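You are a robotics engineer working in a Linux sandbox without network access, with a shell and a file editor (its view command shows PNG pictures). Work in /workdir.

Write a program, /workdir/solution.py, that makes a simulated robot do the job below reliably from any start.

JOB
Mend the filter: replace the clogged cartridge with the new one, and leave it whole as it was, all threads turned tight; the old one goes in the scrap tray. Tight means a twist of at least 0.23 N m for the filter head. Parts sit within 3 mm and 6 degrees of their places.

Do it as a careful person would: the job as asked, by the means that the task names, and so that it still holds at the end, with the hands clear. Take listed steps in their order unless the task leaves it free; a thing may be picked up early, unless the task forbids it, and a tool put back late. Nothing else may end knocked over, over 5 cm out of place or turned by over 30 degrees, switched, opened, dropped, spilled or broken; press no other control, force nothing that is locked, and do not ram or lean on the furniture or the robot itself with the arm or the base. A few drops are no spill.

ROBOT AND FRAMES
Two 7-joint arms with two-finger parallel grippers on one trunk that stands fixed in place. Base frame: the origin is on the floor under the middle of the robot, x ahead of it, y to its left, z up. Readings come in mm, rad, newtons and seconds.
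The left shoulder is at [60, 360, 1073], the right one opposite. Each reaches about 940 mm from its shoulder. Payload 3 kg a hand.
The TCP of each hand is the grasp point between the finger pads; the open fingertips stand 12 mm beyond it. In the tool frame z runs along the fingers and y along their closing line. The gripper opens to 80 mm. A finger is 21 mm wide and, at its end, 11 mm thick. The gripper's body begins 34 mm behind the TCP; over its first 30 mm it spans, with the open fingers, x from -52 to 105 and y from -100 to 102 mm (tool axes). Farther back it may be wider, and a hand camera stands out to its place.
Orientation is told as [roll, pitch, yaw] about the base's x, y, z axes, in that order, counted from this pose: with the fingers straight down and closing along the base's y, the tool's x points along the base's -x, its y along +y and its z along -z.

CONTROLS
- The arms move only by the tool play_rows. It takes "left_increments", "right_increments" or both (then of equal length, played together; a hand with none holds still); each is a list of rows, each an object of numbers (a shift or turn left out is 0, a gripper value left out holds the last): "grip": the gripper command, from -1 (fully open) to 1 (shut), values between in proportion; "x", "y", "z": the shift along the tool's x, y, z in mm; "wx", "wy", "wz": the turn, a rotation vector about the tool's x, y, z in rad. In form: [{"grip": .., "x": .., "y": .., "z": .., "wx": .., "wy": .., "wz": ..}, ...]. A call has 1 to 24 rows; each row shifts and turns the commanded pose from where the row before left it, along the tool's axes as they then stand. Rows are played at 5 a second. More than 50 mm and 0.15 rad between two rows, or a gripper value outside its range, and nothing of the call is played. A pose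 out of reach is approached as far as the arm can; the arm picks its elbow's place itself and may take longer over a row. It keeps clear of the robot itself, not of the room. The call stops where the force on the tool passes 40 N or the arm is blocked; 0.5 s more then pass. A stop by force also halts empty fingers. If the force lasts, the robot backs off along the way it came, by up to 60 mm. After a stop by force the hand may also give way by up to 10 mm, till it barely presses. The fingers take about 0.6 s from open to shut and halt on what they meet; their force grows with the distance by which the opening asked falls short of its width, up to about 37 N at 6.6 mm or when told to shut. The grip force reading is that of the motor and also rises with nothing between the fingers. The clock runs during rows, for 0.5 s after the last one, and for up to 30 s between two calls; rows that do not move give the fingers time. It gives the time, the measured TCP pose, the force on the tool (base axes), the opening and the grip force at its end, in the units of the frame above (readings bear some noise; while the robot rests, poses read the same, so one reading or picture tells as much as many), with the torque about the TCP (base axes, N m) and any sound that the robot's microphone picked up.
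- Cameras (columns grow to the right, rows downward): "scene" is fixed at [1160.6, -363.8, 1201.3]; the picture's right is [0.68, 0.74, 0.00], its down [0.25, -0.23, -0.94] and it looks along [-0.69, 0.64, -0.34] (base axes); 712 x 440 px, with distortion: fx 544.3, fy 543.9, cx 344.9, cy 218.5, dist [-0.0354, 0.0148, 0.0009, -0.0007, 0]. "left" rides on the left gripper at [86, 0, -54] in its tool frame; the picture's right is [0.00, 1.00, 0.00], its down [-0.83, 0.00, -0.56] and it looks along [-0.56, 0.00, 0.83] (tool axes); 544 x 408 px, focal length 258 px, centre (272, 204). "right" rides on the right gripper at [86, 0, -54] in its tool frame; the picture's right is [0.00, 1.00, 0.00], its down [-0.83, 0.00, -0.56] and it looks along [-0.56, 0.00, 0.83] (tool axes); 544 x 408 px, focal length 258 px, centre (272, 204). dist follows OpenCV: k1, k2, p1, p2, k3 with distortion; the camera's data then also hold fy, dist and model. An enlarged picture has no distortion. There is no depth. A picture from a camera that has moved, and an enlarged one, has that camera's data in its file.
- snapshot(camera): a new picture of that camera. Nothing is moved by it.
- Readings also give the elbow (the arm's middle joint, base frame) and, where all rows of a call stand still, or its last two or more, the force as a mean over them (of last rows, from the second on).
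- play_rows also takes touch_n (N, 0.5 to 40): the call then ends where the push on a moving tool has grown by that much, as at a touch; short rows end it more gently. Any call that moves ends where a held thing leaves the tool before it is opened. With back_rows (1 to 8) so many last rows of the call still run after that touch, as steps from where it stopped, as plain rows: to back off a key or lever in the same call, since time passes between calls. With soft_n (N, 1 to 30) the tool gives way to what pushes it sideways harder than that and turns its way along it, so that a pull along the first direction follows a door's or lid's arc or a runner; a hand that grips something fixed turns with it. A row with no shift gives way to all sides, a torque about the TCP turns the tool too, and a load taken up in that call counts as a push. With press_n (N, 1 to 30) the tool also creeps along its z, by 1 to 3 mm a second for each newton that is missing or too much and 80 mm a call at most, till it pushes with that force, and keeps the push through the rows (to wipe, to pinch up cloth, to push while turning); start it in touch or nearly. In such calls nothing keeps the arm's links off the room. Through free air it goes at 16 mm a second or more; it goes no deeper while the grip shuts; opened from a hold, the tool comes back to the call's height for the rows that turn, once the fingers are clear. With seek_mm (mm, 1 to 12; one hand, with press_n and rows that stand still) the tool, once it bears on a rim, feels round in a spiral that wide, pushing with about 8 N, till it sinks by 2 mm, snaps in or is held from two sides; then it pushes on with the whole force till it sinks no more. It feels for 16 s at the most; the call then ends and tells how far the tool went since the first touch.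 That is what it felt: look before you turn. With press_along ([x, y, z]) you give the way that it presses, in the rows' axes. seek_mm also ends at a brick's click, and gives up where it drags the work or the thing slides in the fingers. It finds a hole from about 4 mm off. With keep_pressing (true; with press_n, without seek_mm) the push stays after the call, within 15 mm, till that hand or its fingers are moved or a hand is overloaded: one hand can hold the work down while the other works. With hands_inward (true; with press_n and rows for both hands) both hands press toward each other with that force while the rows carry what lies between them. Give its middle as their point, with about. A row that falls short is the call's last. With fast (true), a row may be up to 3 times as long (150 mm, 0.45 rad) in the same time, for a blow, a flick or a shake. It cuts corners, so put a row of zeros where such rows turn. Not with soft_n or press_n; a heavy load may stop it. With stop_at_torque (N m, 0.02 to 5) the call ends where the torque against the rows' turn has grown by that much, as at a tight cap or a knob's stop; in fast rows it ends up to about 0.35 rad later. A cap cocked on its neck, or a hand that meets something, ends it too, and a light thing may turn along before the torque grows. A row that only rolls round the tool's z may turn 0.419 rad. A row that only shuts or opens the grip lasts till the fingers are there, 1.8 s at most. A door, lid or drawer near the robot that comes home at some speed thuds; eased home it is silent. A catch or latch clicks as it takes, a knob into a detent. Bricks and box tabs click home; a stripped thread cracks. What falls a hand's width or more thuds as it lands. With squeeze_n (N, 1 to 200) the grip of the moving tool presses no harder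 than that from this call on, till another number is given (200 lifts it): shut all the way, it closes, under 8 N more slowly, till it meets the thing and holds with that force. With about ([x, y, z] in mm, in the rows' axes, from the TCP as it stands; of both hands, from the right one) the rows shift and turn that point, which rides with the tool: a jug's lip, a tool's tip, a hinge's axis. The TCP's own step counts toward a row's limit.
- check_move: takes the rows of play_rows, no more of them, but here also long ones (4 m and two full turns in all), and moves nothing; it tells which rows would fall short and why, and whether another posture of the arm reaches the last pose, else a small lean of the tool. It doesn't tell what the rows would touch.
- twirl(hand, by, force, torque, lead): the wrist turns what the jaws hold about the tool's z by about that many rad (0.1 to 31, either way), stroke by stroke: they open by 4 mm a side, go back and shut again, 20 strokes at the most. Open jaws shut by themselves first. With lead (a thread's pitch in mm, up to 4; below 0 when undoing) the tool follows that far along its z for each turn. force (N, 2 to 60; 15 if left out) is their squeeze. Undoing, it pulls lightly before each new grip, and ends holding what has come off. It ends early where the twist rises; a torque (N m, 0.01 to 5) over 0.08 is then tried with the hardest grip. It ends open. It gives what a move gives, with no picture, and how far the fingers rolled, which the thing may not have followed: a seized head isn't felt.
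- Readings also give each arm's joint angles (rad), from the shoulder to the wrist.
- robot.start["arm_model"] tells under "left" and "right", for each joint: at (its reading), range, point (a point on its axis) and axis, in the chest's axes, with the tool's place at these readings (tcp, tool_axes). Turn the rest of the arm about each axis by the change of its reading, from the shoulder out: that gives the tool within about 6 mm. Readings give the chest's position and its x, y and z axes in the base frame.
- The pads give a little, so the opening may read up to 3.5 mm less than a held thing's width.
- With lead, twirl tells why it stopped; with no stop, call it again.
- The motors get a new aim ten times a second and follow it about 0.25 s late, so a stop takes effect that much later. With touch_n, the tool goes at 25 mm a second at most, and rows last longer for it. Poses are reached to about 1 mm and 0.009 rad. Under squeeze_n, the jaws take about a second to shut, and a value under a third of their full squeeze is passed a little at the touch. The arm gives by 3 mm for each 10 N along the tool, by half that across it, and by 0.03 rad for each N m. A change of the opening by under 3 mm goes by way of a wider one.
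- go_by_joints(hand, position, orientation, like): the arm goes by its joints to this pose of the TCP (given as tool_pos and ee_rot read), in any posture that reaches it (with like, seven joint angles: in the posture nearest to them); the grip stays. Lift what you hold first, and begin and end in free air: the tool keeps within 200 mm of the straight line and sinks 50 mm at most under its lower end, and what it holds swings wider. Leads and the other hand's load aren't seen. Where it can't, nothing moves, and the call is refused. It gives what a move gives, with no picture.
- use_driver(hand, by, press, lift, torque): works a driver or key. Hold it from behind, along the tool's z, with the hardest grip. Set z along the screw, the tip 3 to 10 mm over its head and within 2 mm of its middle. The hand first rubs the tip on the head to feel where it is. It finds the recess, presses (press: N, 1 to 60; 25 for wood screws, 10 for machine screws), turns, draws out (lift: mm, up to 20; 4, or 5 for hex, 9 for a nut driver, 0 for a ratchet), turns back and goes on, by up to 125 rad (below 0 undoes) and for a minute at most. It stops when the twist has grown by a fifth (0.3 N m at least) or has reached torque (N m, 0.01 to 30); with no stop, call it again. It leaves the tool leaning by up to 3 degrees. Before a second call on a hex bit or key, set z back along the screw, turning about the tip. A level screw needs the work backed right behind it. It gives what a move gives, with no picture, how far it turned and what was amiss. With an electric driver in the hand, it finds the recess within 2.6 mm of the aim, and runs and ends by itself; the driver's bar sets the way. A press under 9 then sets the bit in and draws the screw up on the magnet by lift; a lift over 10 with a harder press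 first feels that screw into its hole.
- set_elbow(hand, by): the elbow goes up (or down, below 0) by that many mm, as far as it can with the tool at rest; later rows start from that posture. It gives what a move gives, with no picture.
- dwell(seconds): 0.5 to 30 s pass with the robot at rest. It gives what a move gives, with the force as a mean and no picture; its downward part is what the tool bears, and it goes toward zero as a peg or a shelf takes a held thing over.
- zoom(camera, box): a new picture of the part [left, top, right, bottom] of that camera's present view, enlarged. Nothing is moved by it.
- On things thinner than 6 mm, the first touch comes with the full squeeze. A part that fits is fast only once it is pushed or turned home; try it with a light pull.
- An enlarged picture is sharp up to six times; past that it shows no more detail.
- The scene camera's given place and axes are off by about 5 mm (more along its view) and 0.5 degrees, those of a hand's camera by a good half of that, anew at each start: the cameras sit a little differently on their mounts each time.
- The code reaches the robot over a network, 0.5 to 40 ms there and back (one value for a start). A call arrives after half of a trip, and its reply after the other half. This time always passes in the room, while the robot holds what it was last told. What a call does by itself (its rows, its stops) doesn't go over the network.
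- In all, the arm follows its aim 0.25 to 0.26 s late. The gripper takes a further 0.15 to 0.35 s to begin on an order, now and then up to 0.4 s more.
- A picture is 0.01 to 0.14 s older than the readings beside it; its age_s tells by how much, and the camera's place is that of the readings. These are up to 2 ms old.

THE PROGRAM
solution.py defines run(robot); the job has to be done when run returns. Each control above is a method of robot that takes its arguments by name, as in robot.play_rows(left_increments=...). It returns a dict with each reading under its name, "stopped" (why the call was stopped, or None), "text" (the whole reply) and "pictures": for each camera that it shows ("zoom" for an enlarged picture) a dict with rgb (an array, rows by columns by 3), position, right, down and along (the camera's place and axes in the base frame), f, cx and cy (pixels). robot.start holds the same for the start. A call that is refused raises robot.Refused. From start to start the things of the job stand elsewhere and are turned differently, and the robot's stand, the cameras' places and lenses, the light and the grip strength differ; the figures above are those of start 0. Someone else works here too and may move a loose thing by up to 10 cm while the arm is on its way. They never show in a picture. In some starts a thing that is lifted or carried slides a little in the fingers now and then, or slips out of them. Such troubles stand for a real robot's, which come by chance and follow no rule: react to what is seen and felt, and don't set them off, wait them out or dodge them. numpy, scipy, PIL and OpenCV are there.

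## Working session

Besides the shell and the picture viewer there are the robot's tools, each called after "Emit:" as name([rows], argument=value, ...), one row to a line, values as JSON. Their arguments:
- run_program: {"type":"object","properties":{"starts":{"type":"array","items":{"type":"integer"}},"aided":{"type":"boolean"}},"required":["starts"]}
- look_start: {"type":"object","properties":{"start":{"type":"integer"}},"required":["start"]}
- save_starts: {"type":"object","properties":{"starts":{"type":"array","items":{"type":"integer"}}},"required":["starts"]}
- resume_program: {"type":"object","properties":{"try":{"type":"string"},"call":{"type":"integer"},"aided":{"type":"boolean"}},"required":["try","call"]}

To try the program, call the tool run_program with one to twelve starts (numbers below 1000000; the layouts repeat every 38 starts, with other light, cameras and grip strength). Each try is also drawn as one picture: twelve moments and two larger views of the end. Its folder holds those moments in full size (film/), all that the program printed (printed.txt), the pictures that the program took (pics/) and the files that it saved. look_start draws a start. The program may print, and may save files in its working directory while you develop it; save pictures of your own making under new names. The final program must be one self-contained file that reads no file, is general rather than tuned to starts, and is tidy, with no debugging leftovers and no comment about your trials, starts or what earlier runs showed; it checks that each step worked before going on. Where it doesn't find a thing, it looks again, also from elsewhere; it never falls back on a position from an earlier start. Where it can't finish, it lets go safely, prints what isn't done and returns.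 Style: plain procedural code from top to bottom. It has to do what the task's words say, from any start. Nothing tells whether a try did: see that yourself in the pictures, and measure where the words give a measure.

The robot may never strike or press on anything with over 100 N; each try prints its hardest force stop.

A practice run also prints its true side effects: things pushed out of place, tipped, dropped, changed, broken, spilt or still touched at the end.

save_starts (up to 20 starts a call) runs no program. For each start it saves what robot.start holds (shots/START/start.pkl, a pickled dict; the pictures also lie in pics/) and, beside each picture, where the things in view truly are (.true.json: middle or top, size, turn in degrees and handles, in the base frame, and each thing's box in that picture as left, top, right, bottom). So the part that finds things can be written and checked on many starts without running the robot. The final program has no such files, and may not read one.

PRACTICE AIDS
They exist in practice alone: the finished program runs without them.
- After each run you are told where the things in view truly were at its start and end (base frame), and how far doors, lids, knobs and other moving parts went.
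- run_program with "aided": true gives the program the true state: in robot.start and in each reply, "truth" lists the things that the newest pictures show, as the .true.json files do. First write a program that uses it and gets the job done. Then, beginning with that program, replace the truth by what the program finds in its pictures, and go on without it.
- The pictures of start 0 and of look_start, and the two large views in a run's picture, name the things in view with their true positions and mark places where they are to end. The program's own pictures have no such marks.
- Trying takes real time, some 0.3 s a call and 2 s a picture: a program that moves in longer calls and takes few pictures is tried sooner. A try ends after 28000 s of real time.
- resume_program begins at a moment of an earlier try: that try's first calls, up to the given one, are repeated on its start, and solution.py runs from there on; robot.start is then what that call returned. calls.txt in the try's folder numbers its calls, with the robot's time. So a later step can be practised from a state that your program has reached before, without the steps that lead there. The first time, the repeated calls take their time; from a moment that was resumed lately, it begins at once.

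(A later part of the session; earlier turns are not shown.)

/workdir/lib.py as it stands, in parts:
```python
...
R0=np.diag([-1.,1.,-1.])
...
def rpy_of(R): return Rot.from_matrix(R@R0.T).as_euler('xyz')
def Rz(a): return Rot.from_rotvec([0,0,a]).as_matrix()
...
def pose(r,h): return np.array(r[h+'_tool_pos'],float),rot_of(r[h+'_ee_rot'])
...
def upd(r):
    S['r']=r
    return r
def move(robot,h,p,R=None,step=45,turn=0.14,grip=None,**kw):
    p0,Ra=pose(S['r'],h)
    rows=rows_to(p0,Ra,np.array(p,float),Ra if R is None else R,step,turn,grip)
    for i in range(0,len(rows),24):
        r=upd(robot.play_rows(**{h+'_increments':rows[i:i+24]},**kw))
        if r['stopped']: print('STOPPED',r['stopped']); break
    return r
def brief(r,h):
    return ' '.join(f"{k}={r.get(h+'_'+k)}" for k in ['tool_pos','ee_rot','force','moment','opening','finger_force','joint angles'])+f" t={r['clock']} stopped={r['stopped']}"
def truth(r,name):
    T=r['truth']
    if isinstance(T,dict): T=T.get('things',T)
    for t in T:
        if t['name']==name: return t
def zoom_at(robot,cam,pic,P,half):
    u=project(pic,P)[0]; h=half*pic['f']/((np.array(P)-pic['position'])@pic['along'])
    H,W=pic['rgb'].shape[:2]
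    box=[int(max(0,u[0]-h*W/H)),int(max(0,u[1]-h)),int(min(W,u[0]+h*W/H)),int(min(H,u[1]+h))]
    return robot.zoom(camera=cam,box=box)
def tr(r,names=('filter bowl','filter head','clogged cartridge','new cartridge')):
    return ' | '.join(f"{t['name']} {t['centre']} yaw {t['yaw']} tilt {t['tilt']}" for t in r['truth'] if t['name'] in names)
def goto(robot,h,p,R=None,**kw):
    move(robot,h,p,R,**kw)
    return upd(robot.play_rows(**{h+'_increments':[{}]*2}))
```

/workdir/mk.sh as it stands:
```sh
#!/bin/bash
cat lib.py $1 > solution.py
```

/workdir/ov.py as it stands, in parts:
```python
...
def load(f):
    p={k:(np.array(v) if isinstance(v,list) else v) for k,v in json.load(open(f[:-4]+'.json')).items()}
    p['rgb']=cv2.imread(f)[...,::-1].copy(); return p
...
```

```bash
cd /workdir; cat > kin.py <<'EOF'
from lib import *
import pickle
def rodr(a,t):
    K=np.array([[0,-a[2],a[1]],[a[2],0,-a[0]],[-a[1],a[0],0]])
    return np.eye(3)+np.sin(t)*K+(1-np.cos(t))*K@K
def fk(M,q,chest=np.array([0,0,1073.])):
    R=np.eye(3); t=chest.copy(); P=[];A=[]
    for i in range(7):
        a=np.array(M['axis'][i]); a=a/np.linalg.norm(a); p=np.array(M['point'][i])
        P.append(R@p+t); A.append(R@a)
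        Q=rodr(a,q[i]-M['at'][i]); t=t+R@(p-Q@p); R=R@Q
    return R@np.array(M['tcp'])+t, R@np.array(M['tool_axes']).T, np.array(P), np.array(A)
def ik(M,p,R,q,it=60,margin=0.05):
    lo,hi=np.array(M['range']).T; lo=lo+margin; hi=hi-margin; lo[3]=0.5; q=np.clip(np.array(q,float),lo,hi)
    for k in range(it):
        x,Rx_,P,A=fk(M,q)
        e=np.r_[(p-x)/300,Rot.from_matrix(R@Rx_.T).as_rotvec()]
        if np.linalg.norm(e)<2e-3: return q
        J=np.vstack([np.cross(A,x-P).T/300,A.T])
        dq=J.T@np.linalg.solve(J@J.T+0.003*np.eye(6),e)
        sat=((q<=lo)&(dq<0))|((q>=hi)&(dq>0))
        if sat.any():
            J[:,sat]=0; dq=J.T@np.linalg.solve(J@J.T+0.003*np.eye(6),e)
        q=np.clip(q+dq*min(1,0.5/np.abs(dq).max()),lo,hi)
def side(psi,t):
    z=np.array([np.cos(psi)*np.cos(t),np.sin(psi)*np.cos(t),-np.sin(t)]); y=np.array([-np.sin(psi),np.cos(psi),0])
    return np.stack([np.cross(y,z),y,z],1)
if __name__=='__main__':
    d=pickle.load(open('shots/0/start.pkl','rb'))
    rng=np.random.default_rng(0); np.set_printoptions(precision=2,suppress=True,linewidth=200)
    for h in ['left','right']:
      M=d['arm_model'][h]; lo,hi=np.array(M['range']).T; sg=1 if h=='left' else -1
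      for x in [540,740]:
        for y in [-100*sg,100*sg]:
          for psi in [0,-0.4*sg]:
            sol=[q for q in (ik(M,np.array([x,y,820.]),side(psi,0.12),rng.uniform(lo,hi)) for _ in range(40)) if q is not None]
            sol.sort(key=lambda q:-np.minimum(q-lo,hi-q).min())
            print(h,x,y,psi,len(sol))
            seen=set()
            for q in sol:
                key=(q[1]>0,q[5]>0.2,q[6]>0,q[4]>0)
                if key in seen or q[1]<0: continue
                seen.add(key); P=fk(M,q)[2]
                print('    ',q,'margin %.2f'%np.minimum(q-lo,hi-q).min(),'elbow',P[3].round(),'wrist',P[5].round())
EOF
python3 kin.py
```

```text
left 540 -100 0 13
     [ 1.73  1.06 -0.84  1.9  -1.66  0.69 -3.36] margin 0.29 elbow [  72.   51. 1179.] wrist [345. -81. 930.]
     [ 2.06  1.62 -1.27  1.96 -0.94  0.15 -3.6 ] margin 0.05 elbow [ -18.   45. 1033.] wrist [344. -61. 923.]
left 540 -100 -0.4 5
     [ 1.69  0.99 -0.81  2.   -2.39  0.78 -2.87] margin 0.47 elbow [  85.   59. 1198.] wrist [351. -46. 929.]
left 540 100 0 11
     [ 1.96  1.28 -1.09  2.29 -2.11  0.5  -2.61] margin 0.44 elbow [   9.   42. 1126.] wrist [343.  56. 920.]
     [ 2.11  1.68 -1.2   2.2  -2.2   0.18 -2.23] margin 0.05 elbow [ -35.   54. 1010.] wrist [341.  30. 898.]
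     [-0.88  1.68  1.02  2.48  2.77  1.66  1.82] margin 0.05 elbow [310. 555. 996.] wrist [337. 185. 866.]
left 540 100 -0.4 14
     [ 2.01  1.43 -1.05  2.4  -2.58  0.85 -2.07] margin 0.28 elbow [ -12.   42. 1077.] wrist [325. 107. 887.]
left 740 -100 0 9
     [ 1.15  1.24 -0.68  1.28 -1.77  0.6  -3.55] margin 0.10 elbow [ 238.   89. 1116.] wrist [544. -65. 925.]
left 740 -100 -0.4 4
     [ 1.02  1.13 -0.52  1.36 -2.65  0.63 -3.02] margin 0.21 elbow [ 260.  111. 1144.] wrist [556. -34. 932.]
left 740 100 0 5
     [ 1.06  1.   -0.66  1.77 -2.4   0.75 -3.03] margin 0.47 elbow [ 251.  122. 1190.] wrist [545.  90. 932.]
left 740 100 -0.4 7
     [-0.76  1.61  1.18  1.79  2.74  0.68  2.01] margin 0.07 elbow [ 341.  521. 1030.] wrist [586. 252. 882.]
     [ 1.44  1.52 -1.13  1.82 -2.81  0.81 -2.07] margin 0.05 elbow [ 174.   55. 1055.] wrist [525. 107. 887.]
right 540 100 0 9
     [ 1.51  0.9  -0.58  1.91 -1.82  0.9  -3.4 ] margin 0.25 elbow [ 122.  -73. 1216.] wrist [345.  78. 929.]
right 540 100 0.4 14
     [ 0.74  0.71  0.14  2.09 -2.65  1.17 -3.39] margin 0.21 elbow [ 250. -172. 1260.] wrist [369.   4. 930.]
right 540 -100 0 15
     [ 1.73  0.95 -0.91  2.34 -2.16  0.8  -2.84] margin 0.69 elbow [  78.  -67. 1216.] wrist [345. -74. 928.]
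     [-0.86  1.63  1.02  2.49  2.81  1.68  1.86] margin 0.05 elbow [ 318. -550. 1011.] wrist [ 338. -184.  870.]
right 540 -100 0.4 8
     [-1.01  1.5   1.03  2.46  2.68  1.1   1.94] margin 0.13 elbow [ 289. -592. 1051.] wrist [ 386. -254.  877.]
     [ 1.49  0.78 -0.76  2.48 -2.75  1.19 -2.69] margin 0.11 elbow [ 139. -101. 1255.] wrist [ 344. -141.  923.]
right 740 100 0 8
     [ 1.06  1.18 -0.53  1.29 -1.88  0.68 -3.58] margin 0.07 elbow [ 252. -101. 1128.] wrist [544.  63. 924.]
right 740 100 0.4 4
     [ 1.18  1.24 -0.74  1.33 -2.58  0.55 -2.85] margin 0.28 elbow [ 234.  -88. 1119.] wrist [550.  47. 928.]
right 740 -100 0 11
     [ 1.38  1.37 -1.08  1.69 -2.28  0.44 -2.66] margin 0.35 elbow [ 192.  -62. 1097.] wrist [544. -60. 922.]
right 740 -100 0.4 9
     [-0.78  1.68  1.22  1.78  2.73  0.66  1.94] margin 0.05 elbow [ 335. -525. 1011.] wrist [ 586. -254.  876.]
     [ 1.44  1.51 -1.13  1.82 -2.81  0.81 -2.08] margin 0.05 elbow [ 175.  -55. 1057.] wrist [ 525. -107.  887.]
```

```bash
cd /workdir; cat >> lib.py <<'EOF'
def side(psi,t):
    z=np.array([np.cos(psi)*np.cos(t),np.sin(psi)*np.cos(t),-np.sin(t)]); y=np.array([-np.sin(psi),np.cos(psi),0])
    return np.stack([np.cross(y,z),y,z],1)
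def rows(robot,h,rs,**kw): return upd(robot.play_rows(**{h+'_increments':rs},**kw))
def gripval(w): return float(np.clip(1-w/40,-1,1))
def fine(robot,h,p,R=None,**kw):
    r=goto(robot,h,p,R,**kw)
    e=np.linalg.norm(pose(r,h)[0]-p)
    if e>0.6: r=goto(robot,h,p,R)
    print('  fine',h,np.round(p,1),'err %.1f ->'%e,np.round(pose(r,h)[0]-p,1))
    return r
EOF
cat > e4.py <<'EOF'
def run(robot):
    r=upd(robot.start)
    sc=r['pictures']['scene']
    b=np.array(truth(r,'filter bowl')['centre']); yaw=np.radians(truth(r,'filter head')['yaw'])
    R=Rz(yaw+np.pi)@R0
    R=Rz(yaw)@R0
    W=np.array([583.,60,0])
    r=goto(robot,'right',[480,-300,1100],R0)
    r=goto(robot,'left',[660,140,1020],R0)
    robot.snapshot(camera='left')
    r=fine(robot,'left',np.array([b[0],b[1],950]),R,grip=-0.3)
    r=fine(robot,'left',np.array([b[0],b[1],904]),R,step=15); print(brief(r,'left'))
    r=rows(robot,'left',[{'grip':1}]); print(brief(r,'left'))
    r=goto(robot,'left',[b[0],b[1],920]); print(brief(r,'left'))
    r=upd(robot.dwell(seconds=1)); print(brief(r,'left'))
    r=fine(robot,'left',W+[0,0,920],R0,step=25); print(brief(r,'left'))
    r=move(robot,'left',W+[0,0,898],step=3,touch_n=4); print(r['text'])
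    r=rows(robot,'left',[{'grip':-0.3}]); print(brief(r,'left'))
    r=goto(robot,'left',W+[0,0,1050]);
    z=zoom_at(robot,'scene',sc,W+[0,0,850],100); print(tr(z))
    b=np.array(truth(z,'filter bowl')['centre']); yaw=np.radians(truth(z,'filter head')['yaw'])
    r=goto(robot,'left',[450,200,1050],grip=-1)
    RA=side(0,0.14)
    pre=np.array([b[0]-110,b[1],900])
    r=upd(robot.go_by_joints(hand='left',position=pre.tolist(),orientation=rpy_of(RA).tolist(),like=[1.73,0.95,-0.91,2.34,-2.16,0.8,-2.84])); print(r['text'])
    robot.snapshot(camera='scene')
    r=fine(robot,'left',np.array([b[0]-60,b[1],820]),RA); print(brief(r,'left'))
    r=fine(robot,'left',np.array([b[0]-3,b[1],820]),RA,step=10); print(brief(r,'left'))
    r=rows(robot,'left',[{'grip':1}]); print(brief(r,'left'))
    z=zoom_at(robot,'scene',sc,W+[0,0,850],150); print(tr(z))
    b=np.array(truth(z,'filter bowl')['centre']); yaw=np.radians(truth(z,'filter head')['yaw'])
    R=Rz(yaw)@R0
    r=fine(robot,'right',np.array([b[0],b[1],1000]),R,grip=-0.3); print(brief(r,'right'))
    r=fine(robot,'right',np.array([b[0],b[1],904]),R,step=15); print(brief(r,'right'))
    r=rows(robot,'right',[{'grip':1}]); print(r['text'])
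    robot.snapshot(camera='scene')
    for i in range(12):
        r=rows(robot,'right',[{'wz':-0.05}]*2+[{}]*3); print(brief(r,'right'),r['left_moment'])
        if i%4==3: z=zoom_at(robot,'scene',sc,b+[0,0,50],100); print(tr(z))
EOF
./mk.sh e4.py
```

```text
(no output)
```

Emit:
run_program(starts=[3], aided=true)

```text
start 3: the program ran to its end; ended at 76 s after 63 calls; force stops 0; side effects: sf bowl is still touched; sf head is still touched; picture: runs/006_start3/film.png
truly, at the start (base frame, mm): filter bowl middle [686.0, 142.0, 819.0], turned -95.0 degrees; new cartridge middle [692.0, 42.0, 830.0], turned -28.0 degrees; filter head middle [686.0, 142.0, 879.0], turned -95.0 degrees; tray top [685.0, -90.0, 784.0], turned -2.0 degrees; scrap tray middle [685.0, -90.0, 792.0], turned -2.0 degrees; lid middle [880.0, 300.0, 828.0], turned -90.0 degrees
truly, at the end (base frame, mm): filter bowl middle [582.0, 60.0, 819.0], turned 0.0 degrees; new cartridge middle [692.0, 42.0, 830.0], turned -28.0 degrees; filter head middle [582.0, 60.0, 880.0], turned 68.0 degrees; tray top [685.0, -90.0, 784.0], turned -2.0 degrees; scrap tray middle [685.0, -90.0, 792.0], turned -2.0 degrees; counter cupboard door middle [544.0, -111.0, 536.0], turned to 0.0 degrees (shut 0.0, open 105.0); hairbrush middle [960.0, 179.0, 800.0], turned 172.0 degrees; lid middle [880.0, 300.0, 828.0], turned -90.0 degrees; body butter jar middle [880.0, 300.0, 805.0], turned -90.0 degrees
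truly, parts that move: right upper drawer slides from 0 (shut) to 410 (open) mm: 0 at the start, 0 to 0 on the way, 0 at the end; counter cupboard door turns from 0 (shut) to 105 (open) degrees: 0 at the start, 0 to 0 on the way, 0 at the end
=[0.387, 0.583, 0.333, 1.716, -0.241, 0.88, 0.426] t=63.5 stopped=None [0.02, -0.47, 0.13]
filter bowl [582.0, 60.0, 819.0] yaw 0.0 tilt 0 | new cartridge [692.0, 42.0, 830.0] yaw -28.0 tilt 0 | filter head [582.0, 60.0, 879.0] yaw 23.0 tilt 0
tool_pos=[582.9, 60.6, 904.9] ee_rot=[-0.005, -0.005, 0.499] force=[4.1, 0.5, 1.0] moment=[-0.13, 0.11, 0.04] opening=23.6 finger_force=36.3 joint angles=[0.374, 0.585, 0.349, 1.717, -0.255, 0.881, 0.333] t=65.0 stopped=None [0.13, -0.39, 0.01]
tool_pos=[582.9, 60.6, 904.9] ee_rot=[-0.002, -0.002, 0.6] force=[0.4, -4.2, 6.5] moment=[0.0, 0.05, -0.05] opening=23.6 finger_force=36.3 joint angles=[0.358, 0.59, 0.368, 1.714, -0.265, 0.885, 0.237] t=66.5 stopped=None [-0.33, 0.07, 0.16]
tool_pos=[582.7, 60.6, 905.0] ee_rot=[-0.002, -0.002, 0.695] force=[4.5, 0.2, 1.0] moment=[-0.16, -0.04, -0.01] opening=23.6 finger_force=35.8 joint angles=[0.344, 0.592, 0.384, 1.714, -0.276, 0.887, 0.15] t=68.0 stopped=None [0.26, -0.32, 0.04]
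tool_pos=[582.5, 61.0, 905.1] ee_rot=[-0.002, 0.002, 0.799] force=[0.9, -1.9, 3.9] moment=[0.09, 0.27, -0.09] opening=23.6 finger_force=36.1 joint angles=[0.33, 0.599, 0.401, 1.709, -0.29, 0.895, 0.052] t=69.5 stopped=None [-0.19, -0.36, 0.06]
filter bowl [582.0, 60.0, 819.0] yaw 0.0 tilt 0 | new cartridge [692.0, 42.0, 830.0] yaw -28.0 tilt 0 | filter head [582.0, 60.0, 879.0] yaw 46.0 tilt 0
tool_pos=[582.6, 60.9, 905.1] ee_rot=[0.0, 0.002, 0.897] force=[1.6, -1.0, 3.6] moment=[0.04, 0.32, -0.08] opening=23.6 finger_force=36.2 joint angles=[0.316, 0.602, 0.419, 1.709, -0.3, 0.897, -0.038] t=71.1 stopped=None [-0.08, -0.44, 0.03]
tool_pos=[582.6, 60.9, 905.1] ee_rot=[0.002, 0.002, 0.998] force=[-1.5, -3.1, 5.6] moment=[0.03, 0.17, -0.01] opening=23.6 finger_force=35.8 joint angles=[0.3, 0.606, 0.436, 1.707, -0.311, 0.901, -0.134] t=72.6 stopped=None [-0.27, -0.04, 0.13]
tool_pos=[582.4, 61.1, 905.2] ee_rot=[0.0, 0.002, 1.094] force=[-2.5, -1.5, 4.4] moment=[0.1, -0.24, 0.04] opening=23.6 finger_force=36.0 joint angles=[0.288, 0.609, 0.452, 1.707, -0.325, 0.902, -0.222] t=74.1 stopped=None [-0.26, 0.53, -0.04]
tool_pos=[582.4, 61.0, 905.2] ee_rot=[0.002, 0.002, 1.195] force=[0.3, 0.2, 1.4] moment=[0.0, -0.25, 0.1] opening=23.6 finger_force=36.5 joint angles=[0.272, 0.614, 0.469, 1.705, -0.337, 0.906, -0.316] t=75.6 stopped=None [0.13, 0.35, -0.02]
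filter bowl [582.0, 60.0, 819.0] yaw 0.0 tilt 0 | new cartridge [692.0, 42.0, 830.0] yaw -28.0 tilt 0 | filter head [582.0, 60.0, 880.0] yaw 68.0 tilt 0
```

```bash
cd /workdir; grep -v -E "^(chest|right_(ee|open|fing|elb|joint|tool)|left_(elb))" runs/006_start3/printed.txt | cut -c1-260 | head -75
```

```text
  fine left [686. 142. 950.] err 0.8 -> [-0.4  0.3 -0.6]
  fine left [686. 142. 904.] err 1.3 -> [ 0.8  0.1 -0.4]
tool_pos=[686.8, 142.1, 903.6] ee_rot=[-0.007, -0.002, -1.658] force=[0.3, 0.6, 0.6] moment=[0.02, 0.01, 0.01] opening=51.9 finger_force=0.1 joint angles=[0.037, 0.569, 0.337, 1.744, -0.23, 0.876, -1.183] t=15.2 stopped=None
tool_pos=[686.7, 142.0, 903.6] ee_rot=[-0.007, -0.002, -1.658] force=[-1.1, -0.1, 0.0] moment=[-0.03, 0.01, -0.02] opening=23.9 finger_force=36.3 joint angles=[0.037, 0.567, 0.337, 1.744, -0.23, 0.876, -1.183] t=16.8 stopped=None
tool_pos=[685.8, 142.8, 919.8] ee_rot=[-0.007, -0.002, -1.658] force=[0.4, -0.4, -1.9] moment=[-0.01, 0.03, -0.03] opening=23.9 finger_force=35.9 joint angles=[0.031, 0.541, 0.344, 1.742, -0.22, 0.904, -1.19] t=18.4 stopped=None
tool_pos=[685.8, 142.8, 919.8] ee_rot=[-0.007, -0.002, -1.658] force=[-0.5, 1.0, -2.8] moment=[0.02, -0.02, 0.01] opening=23.9 finger_force=35.8 joint angles=[0.031, 0.541, 0.344, 1.742, -0.22, 0.904, -1.19] t=19.9 stopped=None
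  fine left [583.  60. 920.] err 2.0 -> [0.5 0.7 0.5]
tool_pos=[583.5, 60.7, 920.5] ee_rot=[0.0, 0.0, 0.002] force=[0.4, -0.6, -2.7] moment=[0.01, 0.01, -0.03] opening=23.9 finger_force=35.8 joint angles=[0.387, 0.353, 0.138, 2.011, -0.066, 0.784, 0.565] t=25.3 stopped=None
STOPPED stopped in row 8 (left hand): the force on the tool changed by as much as was asked; the commanded pose now lies on the row's line, as far along as the tool got
clock: 27.6
left_tool_pos: [582.6, 60.2, 903.3]
left_ee_rot: [0.0, 0.0, 0.002]
left_force: [0.2, -0.1, -3.8]
left_moment: [0.0, 0.01, 0.03]
left_opening: 23.9
left_finger_force: 35.9
left_joint angles: [0.391, 0.38, 0.136, 2.018, -0.073, 0.747, 0.571]
right_force: [-0.1, 0.0, -0.1]
right_moment: [-0.03, 0.04, 0.0]
left joints allow a turn about the tool's z of: [4.712, -1.571]
stopped in row 8 (left hand): the force on the tool changed by as much as was asked; the commanded pose now lies on the row's line, as far along as the tool got
tool_pos=[582.6, 60.2, 903.4] ee_rot=[0.0, 0.0, 0.002] force=[-0.1, -1.3, -0.5] moment=[0.02, 0.03, 0.03] opening=52.0 finger_force=0.1 joint angles=[0.389, 0.38, 0.136, 2.018, -0.073, 0.747, 0.571] t=28.6 stopped=None
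filter bowl [582.0, 60.0, 819.0] yaw 0.0 tilt 0 | new cartridge [692.0, 42.0, 830.0] yaw -28.0 tilt 0 | filter head [582.0, 60.0, 879.0] yaw 0.0 tilt 0
clock: 38.7
left_tool_pos: [472.3, 59.6, 899.9]
left_ee_rot: [0.007, -1.433, -0.003]
left_force: [-0.3, 0.2, 0.2]
left_moment: [-0.02, 0.01, -0.01]
left_opening: 80.1
left_finger_force: 0.0
left_joint angles: [2.056, 0.641, -1.11, 2.52, -2.011, 0.799, -3.142]
right_force: [-0.1, -0.2, 0.6]
right_moment: [0.01, 0.03, -0.01]
  fine left [522.  60. 820.] err 0.9 -> [-0.3  0.2  0.4]
tool_pos=[521.7, 60.2, 820.4] ee_rot=[0.023, -1.426, -0.028] force=[-0.1, -0.5, 0.2] moment=[0.04, 0.0, 0.03] opening=80.1 finger_force=0.0 joint angles=[1.773, 0.909, -0.89, 2.314, -2.061, 0.771, -2.957] t=42.5 stopped=None
  fine left [579.  60. 820.] err 1.4 -> [ 0.3 -0.4 -0.1]
tool_pos=[579.3, 59.6, 819.9] ee_rot=[0.022, -1.428, -0.018] force=[-0.2, 0.6, 0.8] moment=[-0.01, 0.01, -0.01] opening=80.1 finger_force=0.1 joint angles=[1.635, 0.974, -0.888, 2.169, -2.126, 0.719, -2.95] t=46.7 stopped=None
tool_pos=[579.3, 59.7, 819.9] ee_rot=[0.028, -1.428, -0.023] force=[0.6, -0.2, 0.2] moment=[0.01, 0.02, 0.0] opening=54.5 finger_force=35.8 joint angles=[1.635, 0.974, -0.89, 2.169, -2.126, 0.719, -2.95] t=48.3 stopped=None
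filter bowl [583.0, 60.0, 819.0] yaw 0.0 tilt 0 | new cartridge [692.0, 42.0, 830.0] yaw -28.0 tilt 0 | filter head [583.0, 60.0, 879.0] yaw 0.0 tilt 0
  fine right [ 583.   60. 1000.] err 0.5 -> [ 0.1 -0.2 -0.4]
tool_pos=[583.1, 59.8, 999.6] ee_rot=[0.0, 0.0, 0.0] force=[0.7, -0.5, -0.5] moment=[-0.03, 0.0, 0.02] opening=51.9 finger_force=0.1 joint angles=[0.422, 0.452, 0.298, 1.651, -0.148, 1.061, 0.766] t=51.5 stopped=None
  fine right [583.  60. 904.] err 1.3 -> [0.5 0.4 0.7]
tool_pos=[583.5, 60.4, 904.7] ee_rot=[0.0, 0.0, 0.0] force=[0.5, -0.5, -0.4] moment=[0.04, 0.04, 0.0] opening=51.9 finger_force=0.0 joint angles=[0.442, 0.576, 0.269, 1.714, -0.188, 0.878, 0.791] t=55.9 stopped=None
clock: 57.5
left_tool_pos: [579.1, 60.0, 819.9]
left_ee_rot: [0.023, -1.427, -0.017]
left_force: [-0.8, 1.0, 0.2]
left_mean force: [-0.07, 0.39, 0.03]
left_moment: [-0.07, 0.0, 0.02]
left_opening: 54.5
left_finger_force: 35.6
left_joint angles: [1.635, 0.974, -0.888, 2.169, -2.126, 0.721, -2.948]
right_force: [0.2, -1.3, 0.0]
right_mean force: [-0.04, -0.76, 0.22]
right_moment: [0.0, -0.01, 0.0]
right joints allow a turn about the tool's z of: [1.396, -4.887]
tool_pos=[583.3, 60.6, 904.7] ee_rot=[0.0, 0.0, 0.086] force=[0.4, -0.1, 1.8] moment=[0.06, 0.04, -0.39] opening=23.6 finger_force=36.1 joint angles=[0.431, 0.578, 0.283, 1.714, -0.199, 0.878, 0.712] t=59.0 stopped=None [-0.01, 0.01, 0.41]
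tool_pos=[583.1, 60.9, 904.8] ee_rot=[0.0, -0.002, 0.189] force=[1.0, -0.9, 3.3] moment=[0.0, -0.05, -0.27] opening=23.6 finger_force=35.6 joint angles=[0.417, 0.579, 0.3, 1.714, -0.213, 0.88, 0.616] t=60.5 stopped=None [-0.01, 0.13, 0.34]
tool_pos=[583.1, 60.4, 904.7] ee_rot=[0.0, -0.002, 0.293] force=[1.4, 0.1, 4.3] moment=[-0.01, 0.26, -0.26] opening=23.6 finger_force=36.1 joint angles=[0.4, 0.581, 0.318, 1.717, -0.225, 0.878, 0.52] t=62.0 stopped=None [-0.15, -0.34, 0.28]
tool_pos=[583.0, 60.8, 904.8] ee_rot=[-0.002, -0.003, 0.398] force=[3.8, -1.3, 3.7] moment=[0.01, 0.32, -0.14] opening=23.6 finger_force=35.9 joint angles=[0.387, 0.583, 0.333, 1.716, -0.241, 0.88, 0.426] t=63.5 stopped=None [0.02, -0.47, 0.13]
filter bowl [582.0, 60.0, 819.0] yaw 0.0 tilt 0 | new cartridge [692.0, 42.0, 830.0] yaw -28.0 tilt 0 | filter head [582.0, 60.0, 879.0] yaw 23.0 tilt 0
tool_pos=[582.9, 60.6, 904.9] ee_rot=[-0.005, -0.005, 0.499] force=[4.1, 0.5, 1.0] moment=[-0.13, 0.11, 0.04] opening=23.6 finger_force=36.3 joint angles=[0.374, 0.585, 0.349, 1.717, -0.255, 0.881, 0.333] t=65.0 stopped=None [0.13, -0.39, 0.01]
tool_pos=[582.9, 60.6, 904.9] ee_rot=[-0.002, -0.002, 0.6] force=[0.4, -4.2, 6.5] moment=[0.0, 0.05, -0.05] opening=23.6 finger_force=36.3 joint angles=[0.358, 0.59, 0.368, 1.714, -0.265, 0.885, 0.237] t=66.5 stopped=None [-0.33, 0.07, 0.16]
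tool_pos=[582.7, 60.6, 905.0] ee_rot=[-0.002, -0.002, 0.695] force=[4.5, 0.2, 1.0] moment=[-0.16, -0.04, -0.01] opening=23.6 finger_force=35.8 joint angles=[0.344, 0.592, 0.384, 1.714, -0.276, 0.887, 0.15] t=68.0 stopped=None [0.26, -0.32, 0.04]
tool_pos=[582.5, 61.0, 905.1] ee_rot=[-0.002, 0.002, 0.799] force=[0.9, -1.9, 3.9] moment=[0.09, 0.27, -0.09] opening=23.6 finger_force=36.1 joint angles=[0.33, 0.599, 0.401, 1.709, -0.29, 0.895, 0.052] t=69.5 stopped=None [-0.19, -0.36, 0.06]
filter bowl [582.0, 60.0, 819.0] yaw 0.0 tilt 0 | new cartridge [692.0, 42.0, 830.0] yaw -28.0 tilt 0 | filter head [582.0, 60.0, 879.0] yaw 46.0 tilt 0
tool_pos=[582.6, 60.9, 905.1] ee_rot=[0.0, 0.002, 0.897] force=[1.6, -1.0, 3.6] moment=[0.04, 0.32, -0.08] opening=23.6 finger_force=36.2 joint angles=[0.316, 0.602, 0.419, 1.709, -0.3, 0.897, -0.038] t=71.1 stopped=None [-0.08, -0.44, 0.03]
tool_pos=[582.6, 60.9, 905.1] ee_rot=[0.002, 0.002, 0.998] force=[-1.5, -3.1, 5.6] moment=[0.03, 0.17, -0.01] opening=23.6 finger_force=35.8 joint angles=[0.3, 0.606, 0.436, 1.707, -0.311, 0.901, -0.134] t=72.6 stopped=None [-0.27, -0.04, 0.13]
tool_pos=[582.4, 61.1, 905.2] ee_rot=[0.0, 0.002, 1.094] force=[-2.5, -1.5, 4.4] moment=[0.1, -0.24, 0.04] opening=23.6 finger_force=36.0 joint angles=[0.288, 0.609, 0.452, 1.707, -0.325, 0.902, -0.222] t=74.1 stopped=None [-0.26, 0.53, -0.04]
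tool_pos=[582.4, 61.0, 905.2] ee_rot=[0.002, 0.002, 1.195] force=[0.3, 0.2, 1.4] moment=[0.0, -0.25, 0.1] opening=23.6 finger_force=36.5 joint angles=[0.272, 0.614, 0.469, 1.705, -0.337, 0.906, -0.316] t=75.6 stopped=None [0.13, 0.35, -0.02]
filter bowl [582.0, 60.0, 819.0] yaw 0.0 tilt 0 | new cartridge [692.0, 42.0, 830.0] yaw -28.0 tilt 0 | filter head [582.0, 60.0, 880.0] yaw 68.0 tilt 0
```

View /workdir/runs/006_start3/film.png

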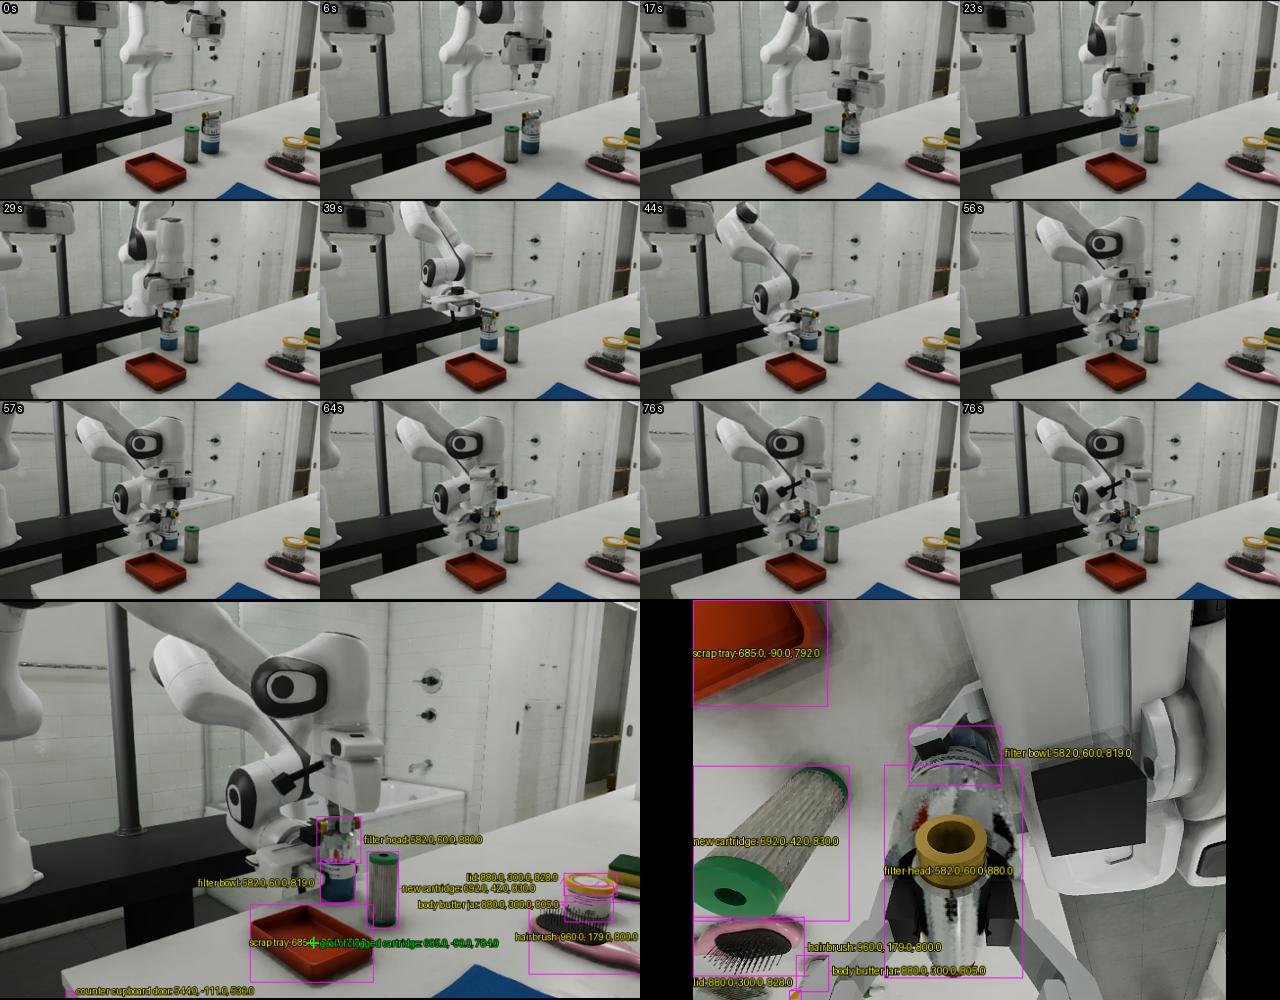

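```bash
cd /workdir; tail -3 runs/006_start3/calls.txt; cat >> lib.py <<'EOF'
def sh(r,h):
    return f"{h[0]} p={r[h+'_tool_pos']} rot={r[h+'_ee_rot']} F={r.get(h+'_mean force',r[h+'_force'])} M={r[h+'_moment']} w={r[h+'_opening']} ff={r[h+'_finger_force']} q7={r[h+'_joint angles'][6]} {r['stopped'] or ''}"
EOF
cat > e5.py <<'EOF'
def run(robot):
    r=upd(robot.dwell(seconds=0.5))
    sc=robot.snapshot(camera='scene')['pictures']['scene']
    b=np.array([582,60,819.])
    for k in range(8):
        for i in range(4 if k else 2):
            r=rows(robot,'right',[{'wz':-np.pi/16,'z':-3/32}]*4+[{}]*3); print(sh(r,'right'))
        r=rows(robot,'right',[{'z':-1}]*3+[{}]*3); print('pull',sh(r,'right'),sh(r,'left'))
        z=zoom_at(robot,'scene',sc,b+[0,0,50],100); print(tr(z))
        if r['right_mean force'][2]>-3.5:
            r=rows(robot,'right',[{'z':-1}]*3+[{}]*3); print('pull',sh(r,'right'))
            if r['right_mean force'][2]>-3.5: break
            r=rows(robot,'right',[{'z':1}]*3)
        r=rows(robot,'right',[{'z':1}]*3+[{}]*2)
        r=rows(robot,'right',[{'grip':0}])
        r=rows(robot,'right',[{'z':-15}]*2+[{}]+[{'wz':np.pi/8}]*8+[{}]+[{'z':10}]*3+[{}]*2); print('back',sh(r,'right'))
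        r=rows(robot,'right',[{'grip':1}]); print('grip',sh(r,'right'))
    for i in range(5):
        r=rows(robot,'right',[{'z':-3}]*4+[{}]*3); print('up',sh(r,'right'),sh(r,'left'))
        z=zoom_at(robot,'scene',sc,b+[0,0,50],100); print(tr(z))
    print(z['truth'])
EOF
./mk.sh e5.py
```

```text
61 74.1 s play_rows
62 75.6 s play_rows
63 75.6 s zoom
```

Emit:
resume_program(try="006_start3", call=63, aided=true)

```text
start 3: the program ran to its end; ended at 201 s after 79 calls; force stops 0; side effects: sf bowl is still touched; sf head is still touched; picture: runs/007_start3/film.png
truly, at the start (base frame, mm): filter bowl middle [686.0, 142.0, 819.0], turned -95.0 degrees; new cartridge middle [692.0, 42.0, 830.0], turned -28.0 degrees; filter head middle [686.0, 142.0, 879.0], turned -95.0 degrees; tray top [685.0, -90.0, 784.0], turned -2.0 degrees; scrap tray middle [685.0, -90.0, 792.0], turned -2.0 degrees; lid middle [880.0, 300.0, 828.0], turned -90.0 degrees
truly, at the end (base frame, mm): filter bowl middle [582.0, 60.0, 819.0], turned 0.0 degrees; new cartridge middle [692.0, 42.0, 830.0], turned -28.0 degrees; filter head middle [582.0, 61.0, 955.0], turned 159.0 degrees; clogged cartridge middle [582.0, 61.0, 835.0], turned 0.0 degrees; tray top [685.0, -90.0, 784.0], turned -2.0 degrees; scrap tray middle [685.0, -90.0, 792.0], turned -2.0 degrees; counter cupboard door middle [544.0, -111.0, 536.0], turned to 0.0 degrees (shut 0.0, open 105.0); right upper drawer middle [714.0, 350.0, 633.0], slid to 0.0 (shut 0.0, open 410.0); hairbrush middle [960.0, 179.0, 800.0], turned 172.0 degrees; lid middle [880.0, 300.0, 828.0], turned -90.0 degrees; body butter jar middle [880.0, 300.0, 805.0], turned -90.0 degrees
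truly, parts that move: right upper drawer slides from 0 (shut) to 410 (open) mm: 0 at the start, 0 to 0 on the way, 0 at the end; counter cupboard door turns from 0 (shut) to 105 (open) degrees: 0 at the start, 0 to 0 on the way, 0 at the end
F=[0.14, 0.36, -1.28] M=[-0.01, -0.02, 0.0] w=24.3 ff=36.0 q7=-1.738  l p=[579.1, 59.7, 820.0] rot=[0.008, -1.428, -0.007] F=[0.05, 0.26, 0.0] M=[0.0, 0.03, -0.02] w=54.6 ff=35.4 q7=-2.943 
filter bowl [582.0, 60.0, 819.0] yaw 0.0 tilt 0 | new cartridge [692.0, 42.0, 830.0] yaw -28.0 tilt 0 | filter head [581.0, 62.0, 943.0] yaw 159.0 tilt 2 | clogged cartridge [582.0, 61.0, 835.0] yaw 0.0 tilt 0
up r p=[582.8, 60.9, 979.8] rot=[0.002, 0.0, 2.767] F=[0.03, 0.17, -1.39] M=[0.0, 0.01, 0.0] w=24.3 ff=36.1 q7=-1.749  l p=[579.1, 59.7, 820.0] rot=[0.008, -1.428, -0.007] F=[-0.09, 0.21, 0.05] M=[0.02, -0.03, 0.0] w=54.6 ff=35.5 q7=-2.943 
filter bowl [582.0, 60.0, 819.0] yaw 0.0 tilt 0 | new cartridge [692.0, 42.0, 830.0] yaw -28.0 tilt 0 | filter head [582.0, 61.0, 955.0] yaw 159.0 tilt 2 | clogged cartridge [582.0, 61.0, 835.0] yaw 0.0 tilt 0
[{'name': 'filter bowl', 'centre': [582.0, 60.0, 819.0], 'size': [56.0, 56.0, 78.0], 'yaw': 0.0, 'tilt': 0, 'foot_top_z': [780.0, 858.0]}, {'name': 'new cartridge', 'centre': [692.0, 42.0, 830.0], 'size': [42.0, 42.0, 100.0], 'yaw': -28.0, 'tilt': 0, 'foot_top_z': [780.0, 880.0]}, {'name': 'filter head', 'centre': [582.0, 61.0, 955.0], 'size': [68.0, 58.0, 68.0], 'yaw': 159.0, 'tilt': 2, 'foot_top_z': [920.0, 990.0]}, {'name': 'clogged cartridge', 'centre': [582.0, 61.0, 835.0], 'size': [42.0, 42.0, 100.0], 'yaw': 0.0, 'tilt': 0, 'foot_top_z': [785.0, 885.0]}, {'name': 'tray', 'top': [685.0, -90.0, 784.0], 'size': [134.0, 94.0], 'yaw': -2.0}, {'name': 'scrap tray', 'centre': [685.0, -90.0, 792.0],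 'size': [140.0, 100.0, 25.0], 'yaw': -2.0, 'tilt': 0, 'foot_top_z': [780.0, 805.0]}, {'name': 'counter cupboard door', 'centre': [544.0, -111.0, 536.0], 'handles': [[539.0, 40.0, 722.0]], 'moves': 'turns', 'axis': [0.0, 0.0, 1.0], 'pivot': [534.0, -343.0, 0.0], 'now': 0.0, 'shut_open': [0.0, 105.0]}, {'name': 'right upper drawer', 'centre': [714.0, 350.0, 633.0], 'handles': [[539.0, 350.0, 722.0]], 'moves': 'slides', 'axis': [-1.0, 0.0, 0.0], 'now': 0.0, 'shut_open': [0.0, 410.0]}, {'name': 'hairbrush', 'centre': [960.0, 179.0, 800.0], 'size': [234.0, 68.0, 40.0], 'yaw': 172.0, 'tilt': 3, 'foot_top_z': [778.0, 822.0], 'handles': [[1030.0, 170.0, 789.0]]}, {'name': 'lid', 'centre': [880.0, 300.0, 828.0], 'size': [72.0, 72.0, 10.0], 'yaw': -90.0, 'tilt': 0, 'foot_top_z': [823.0, 833.0]}, {'name': 'body butter jar', 'centre': [880.0, 300.0, 805.0], 'size': [64.0, 64.0, 49.0], 'yaw': -90.0, 'tilt': 0, 'foot_top_z': [780.0, 829.0]}]
```

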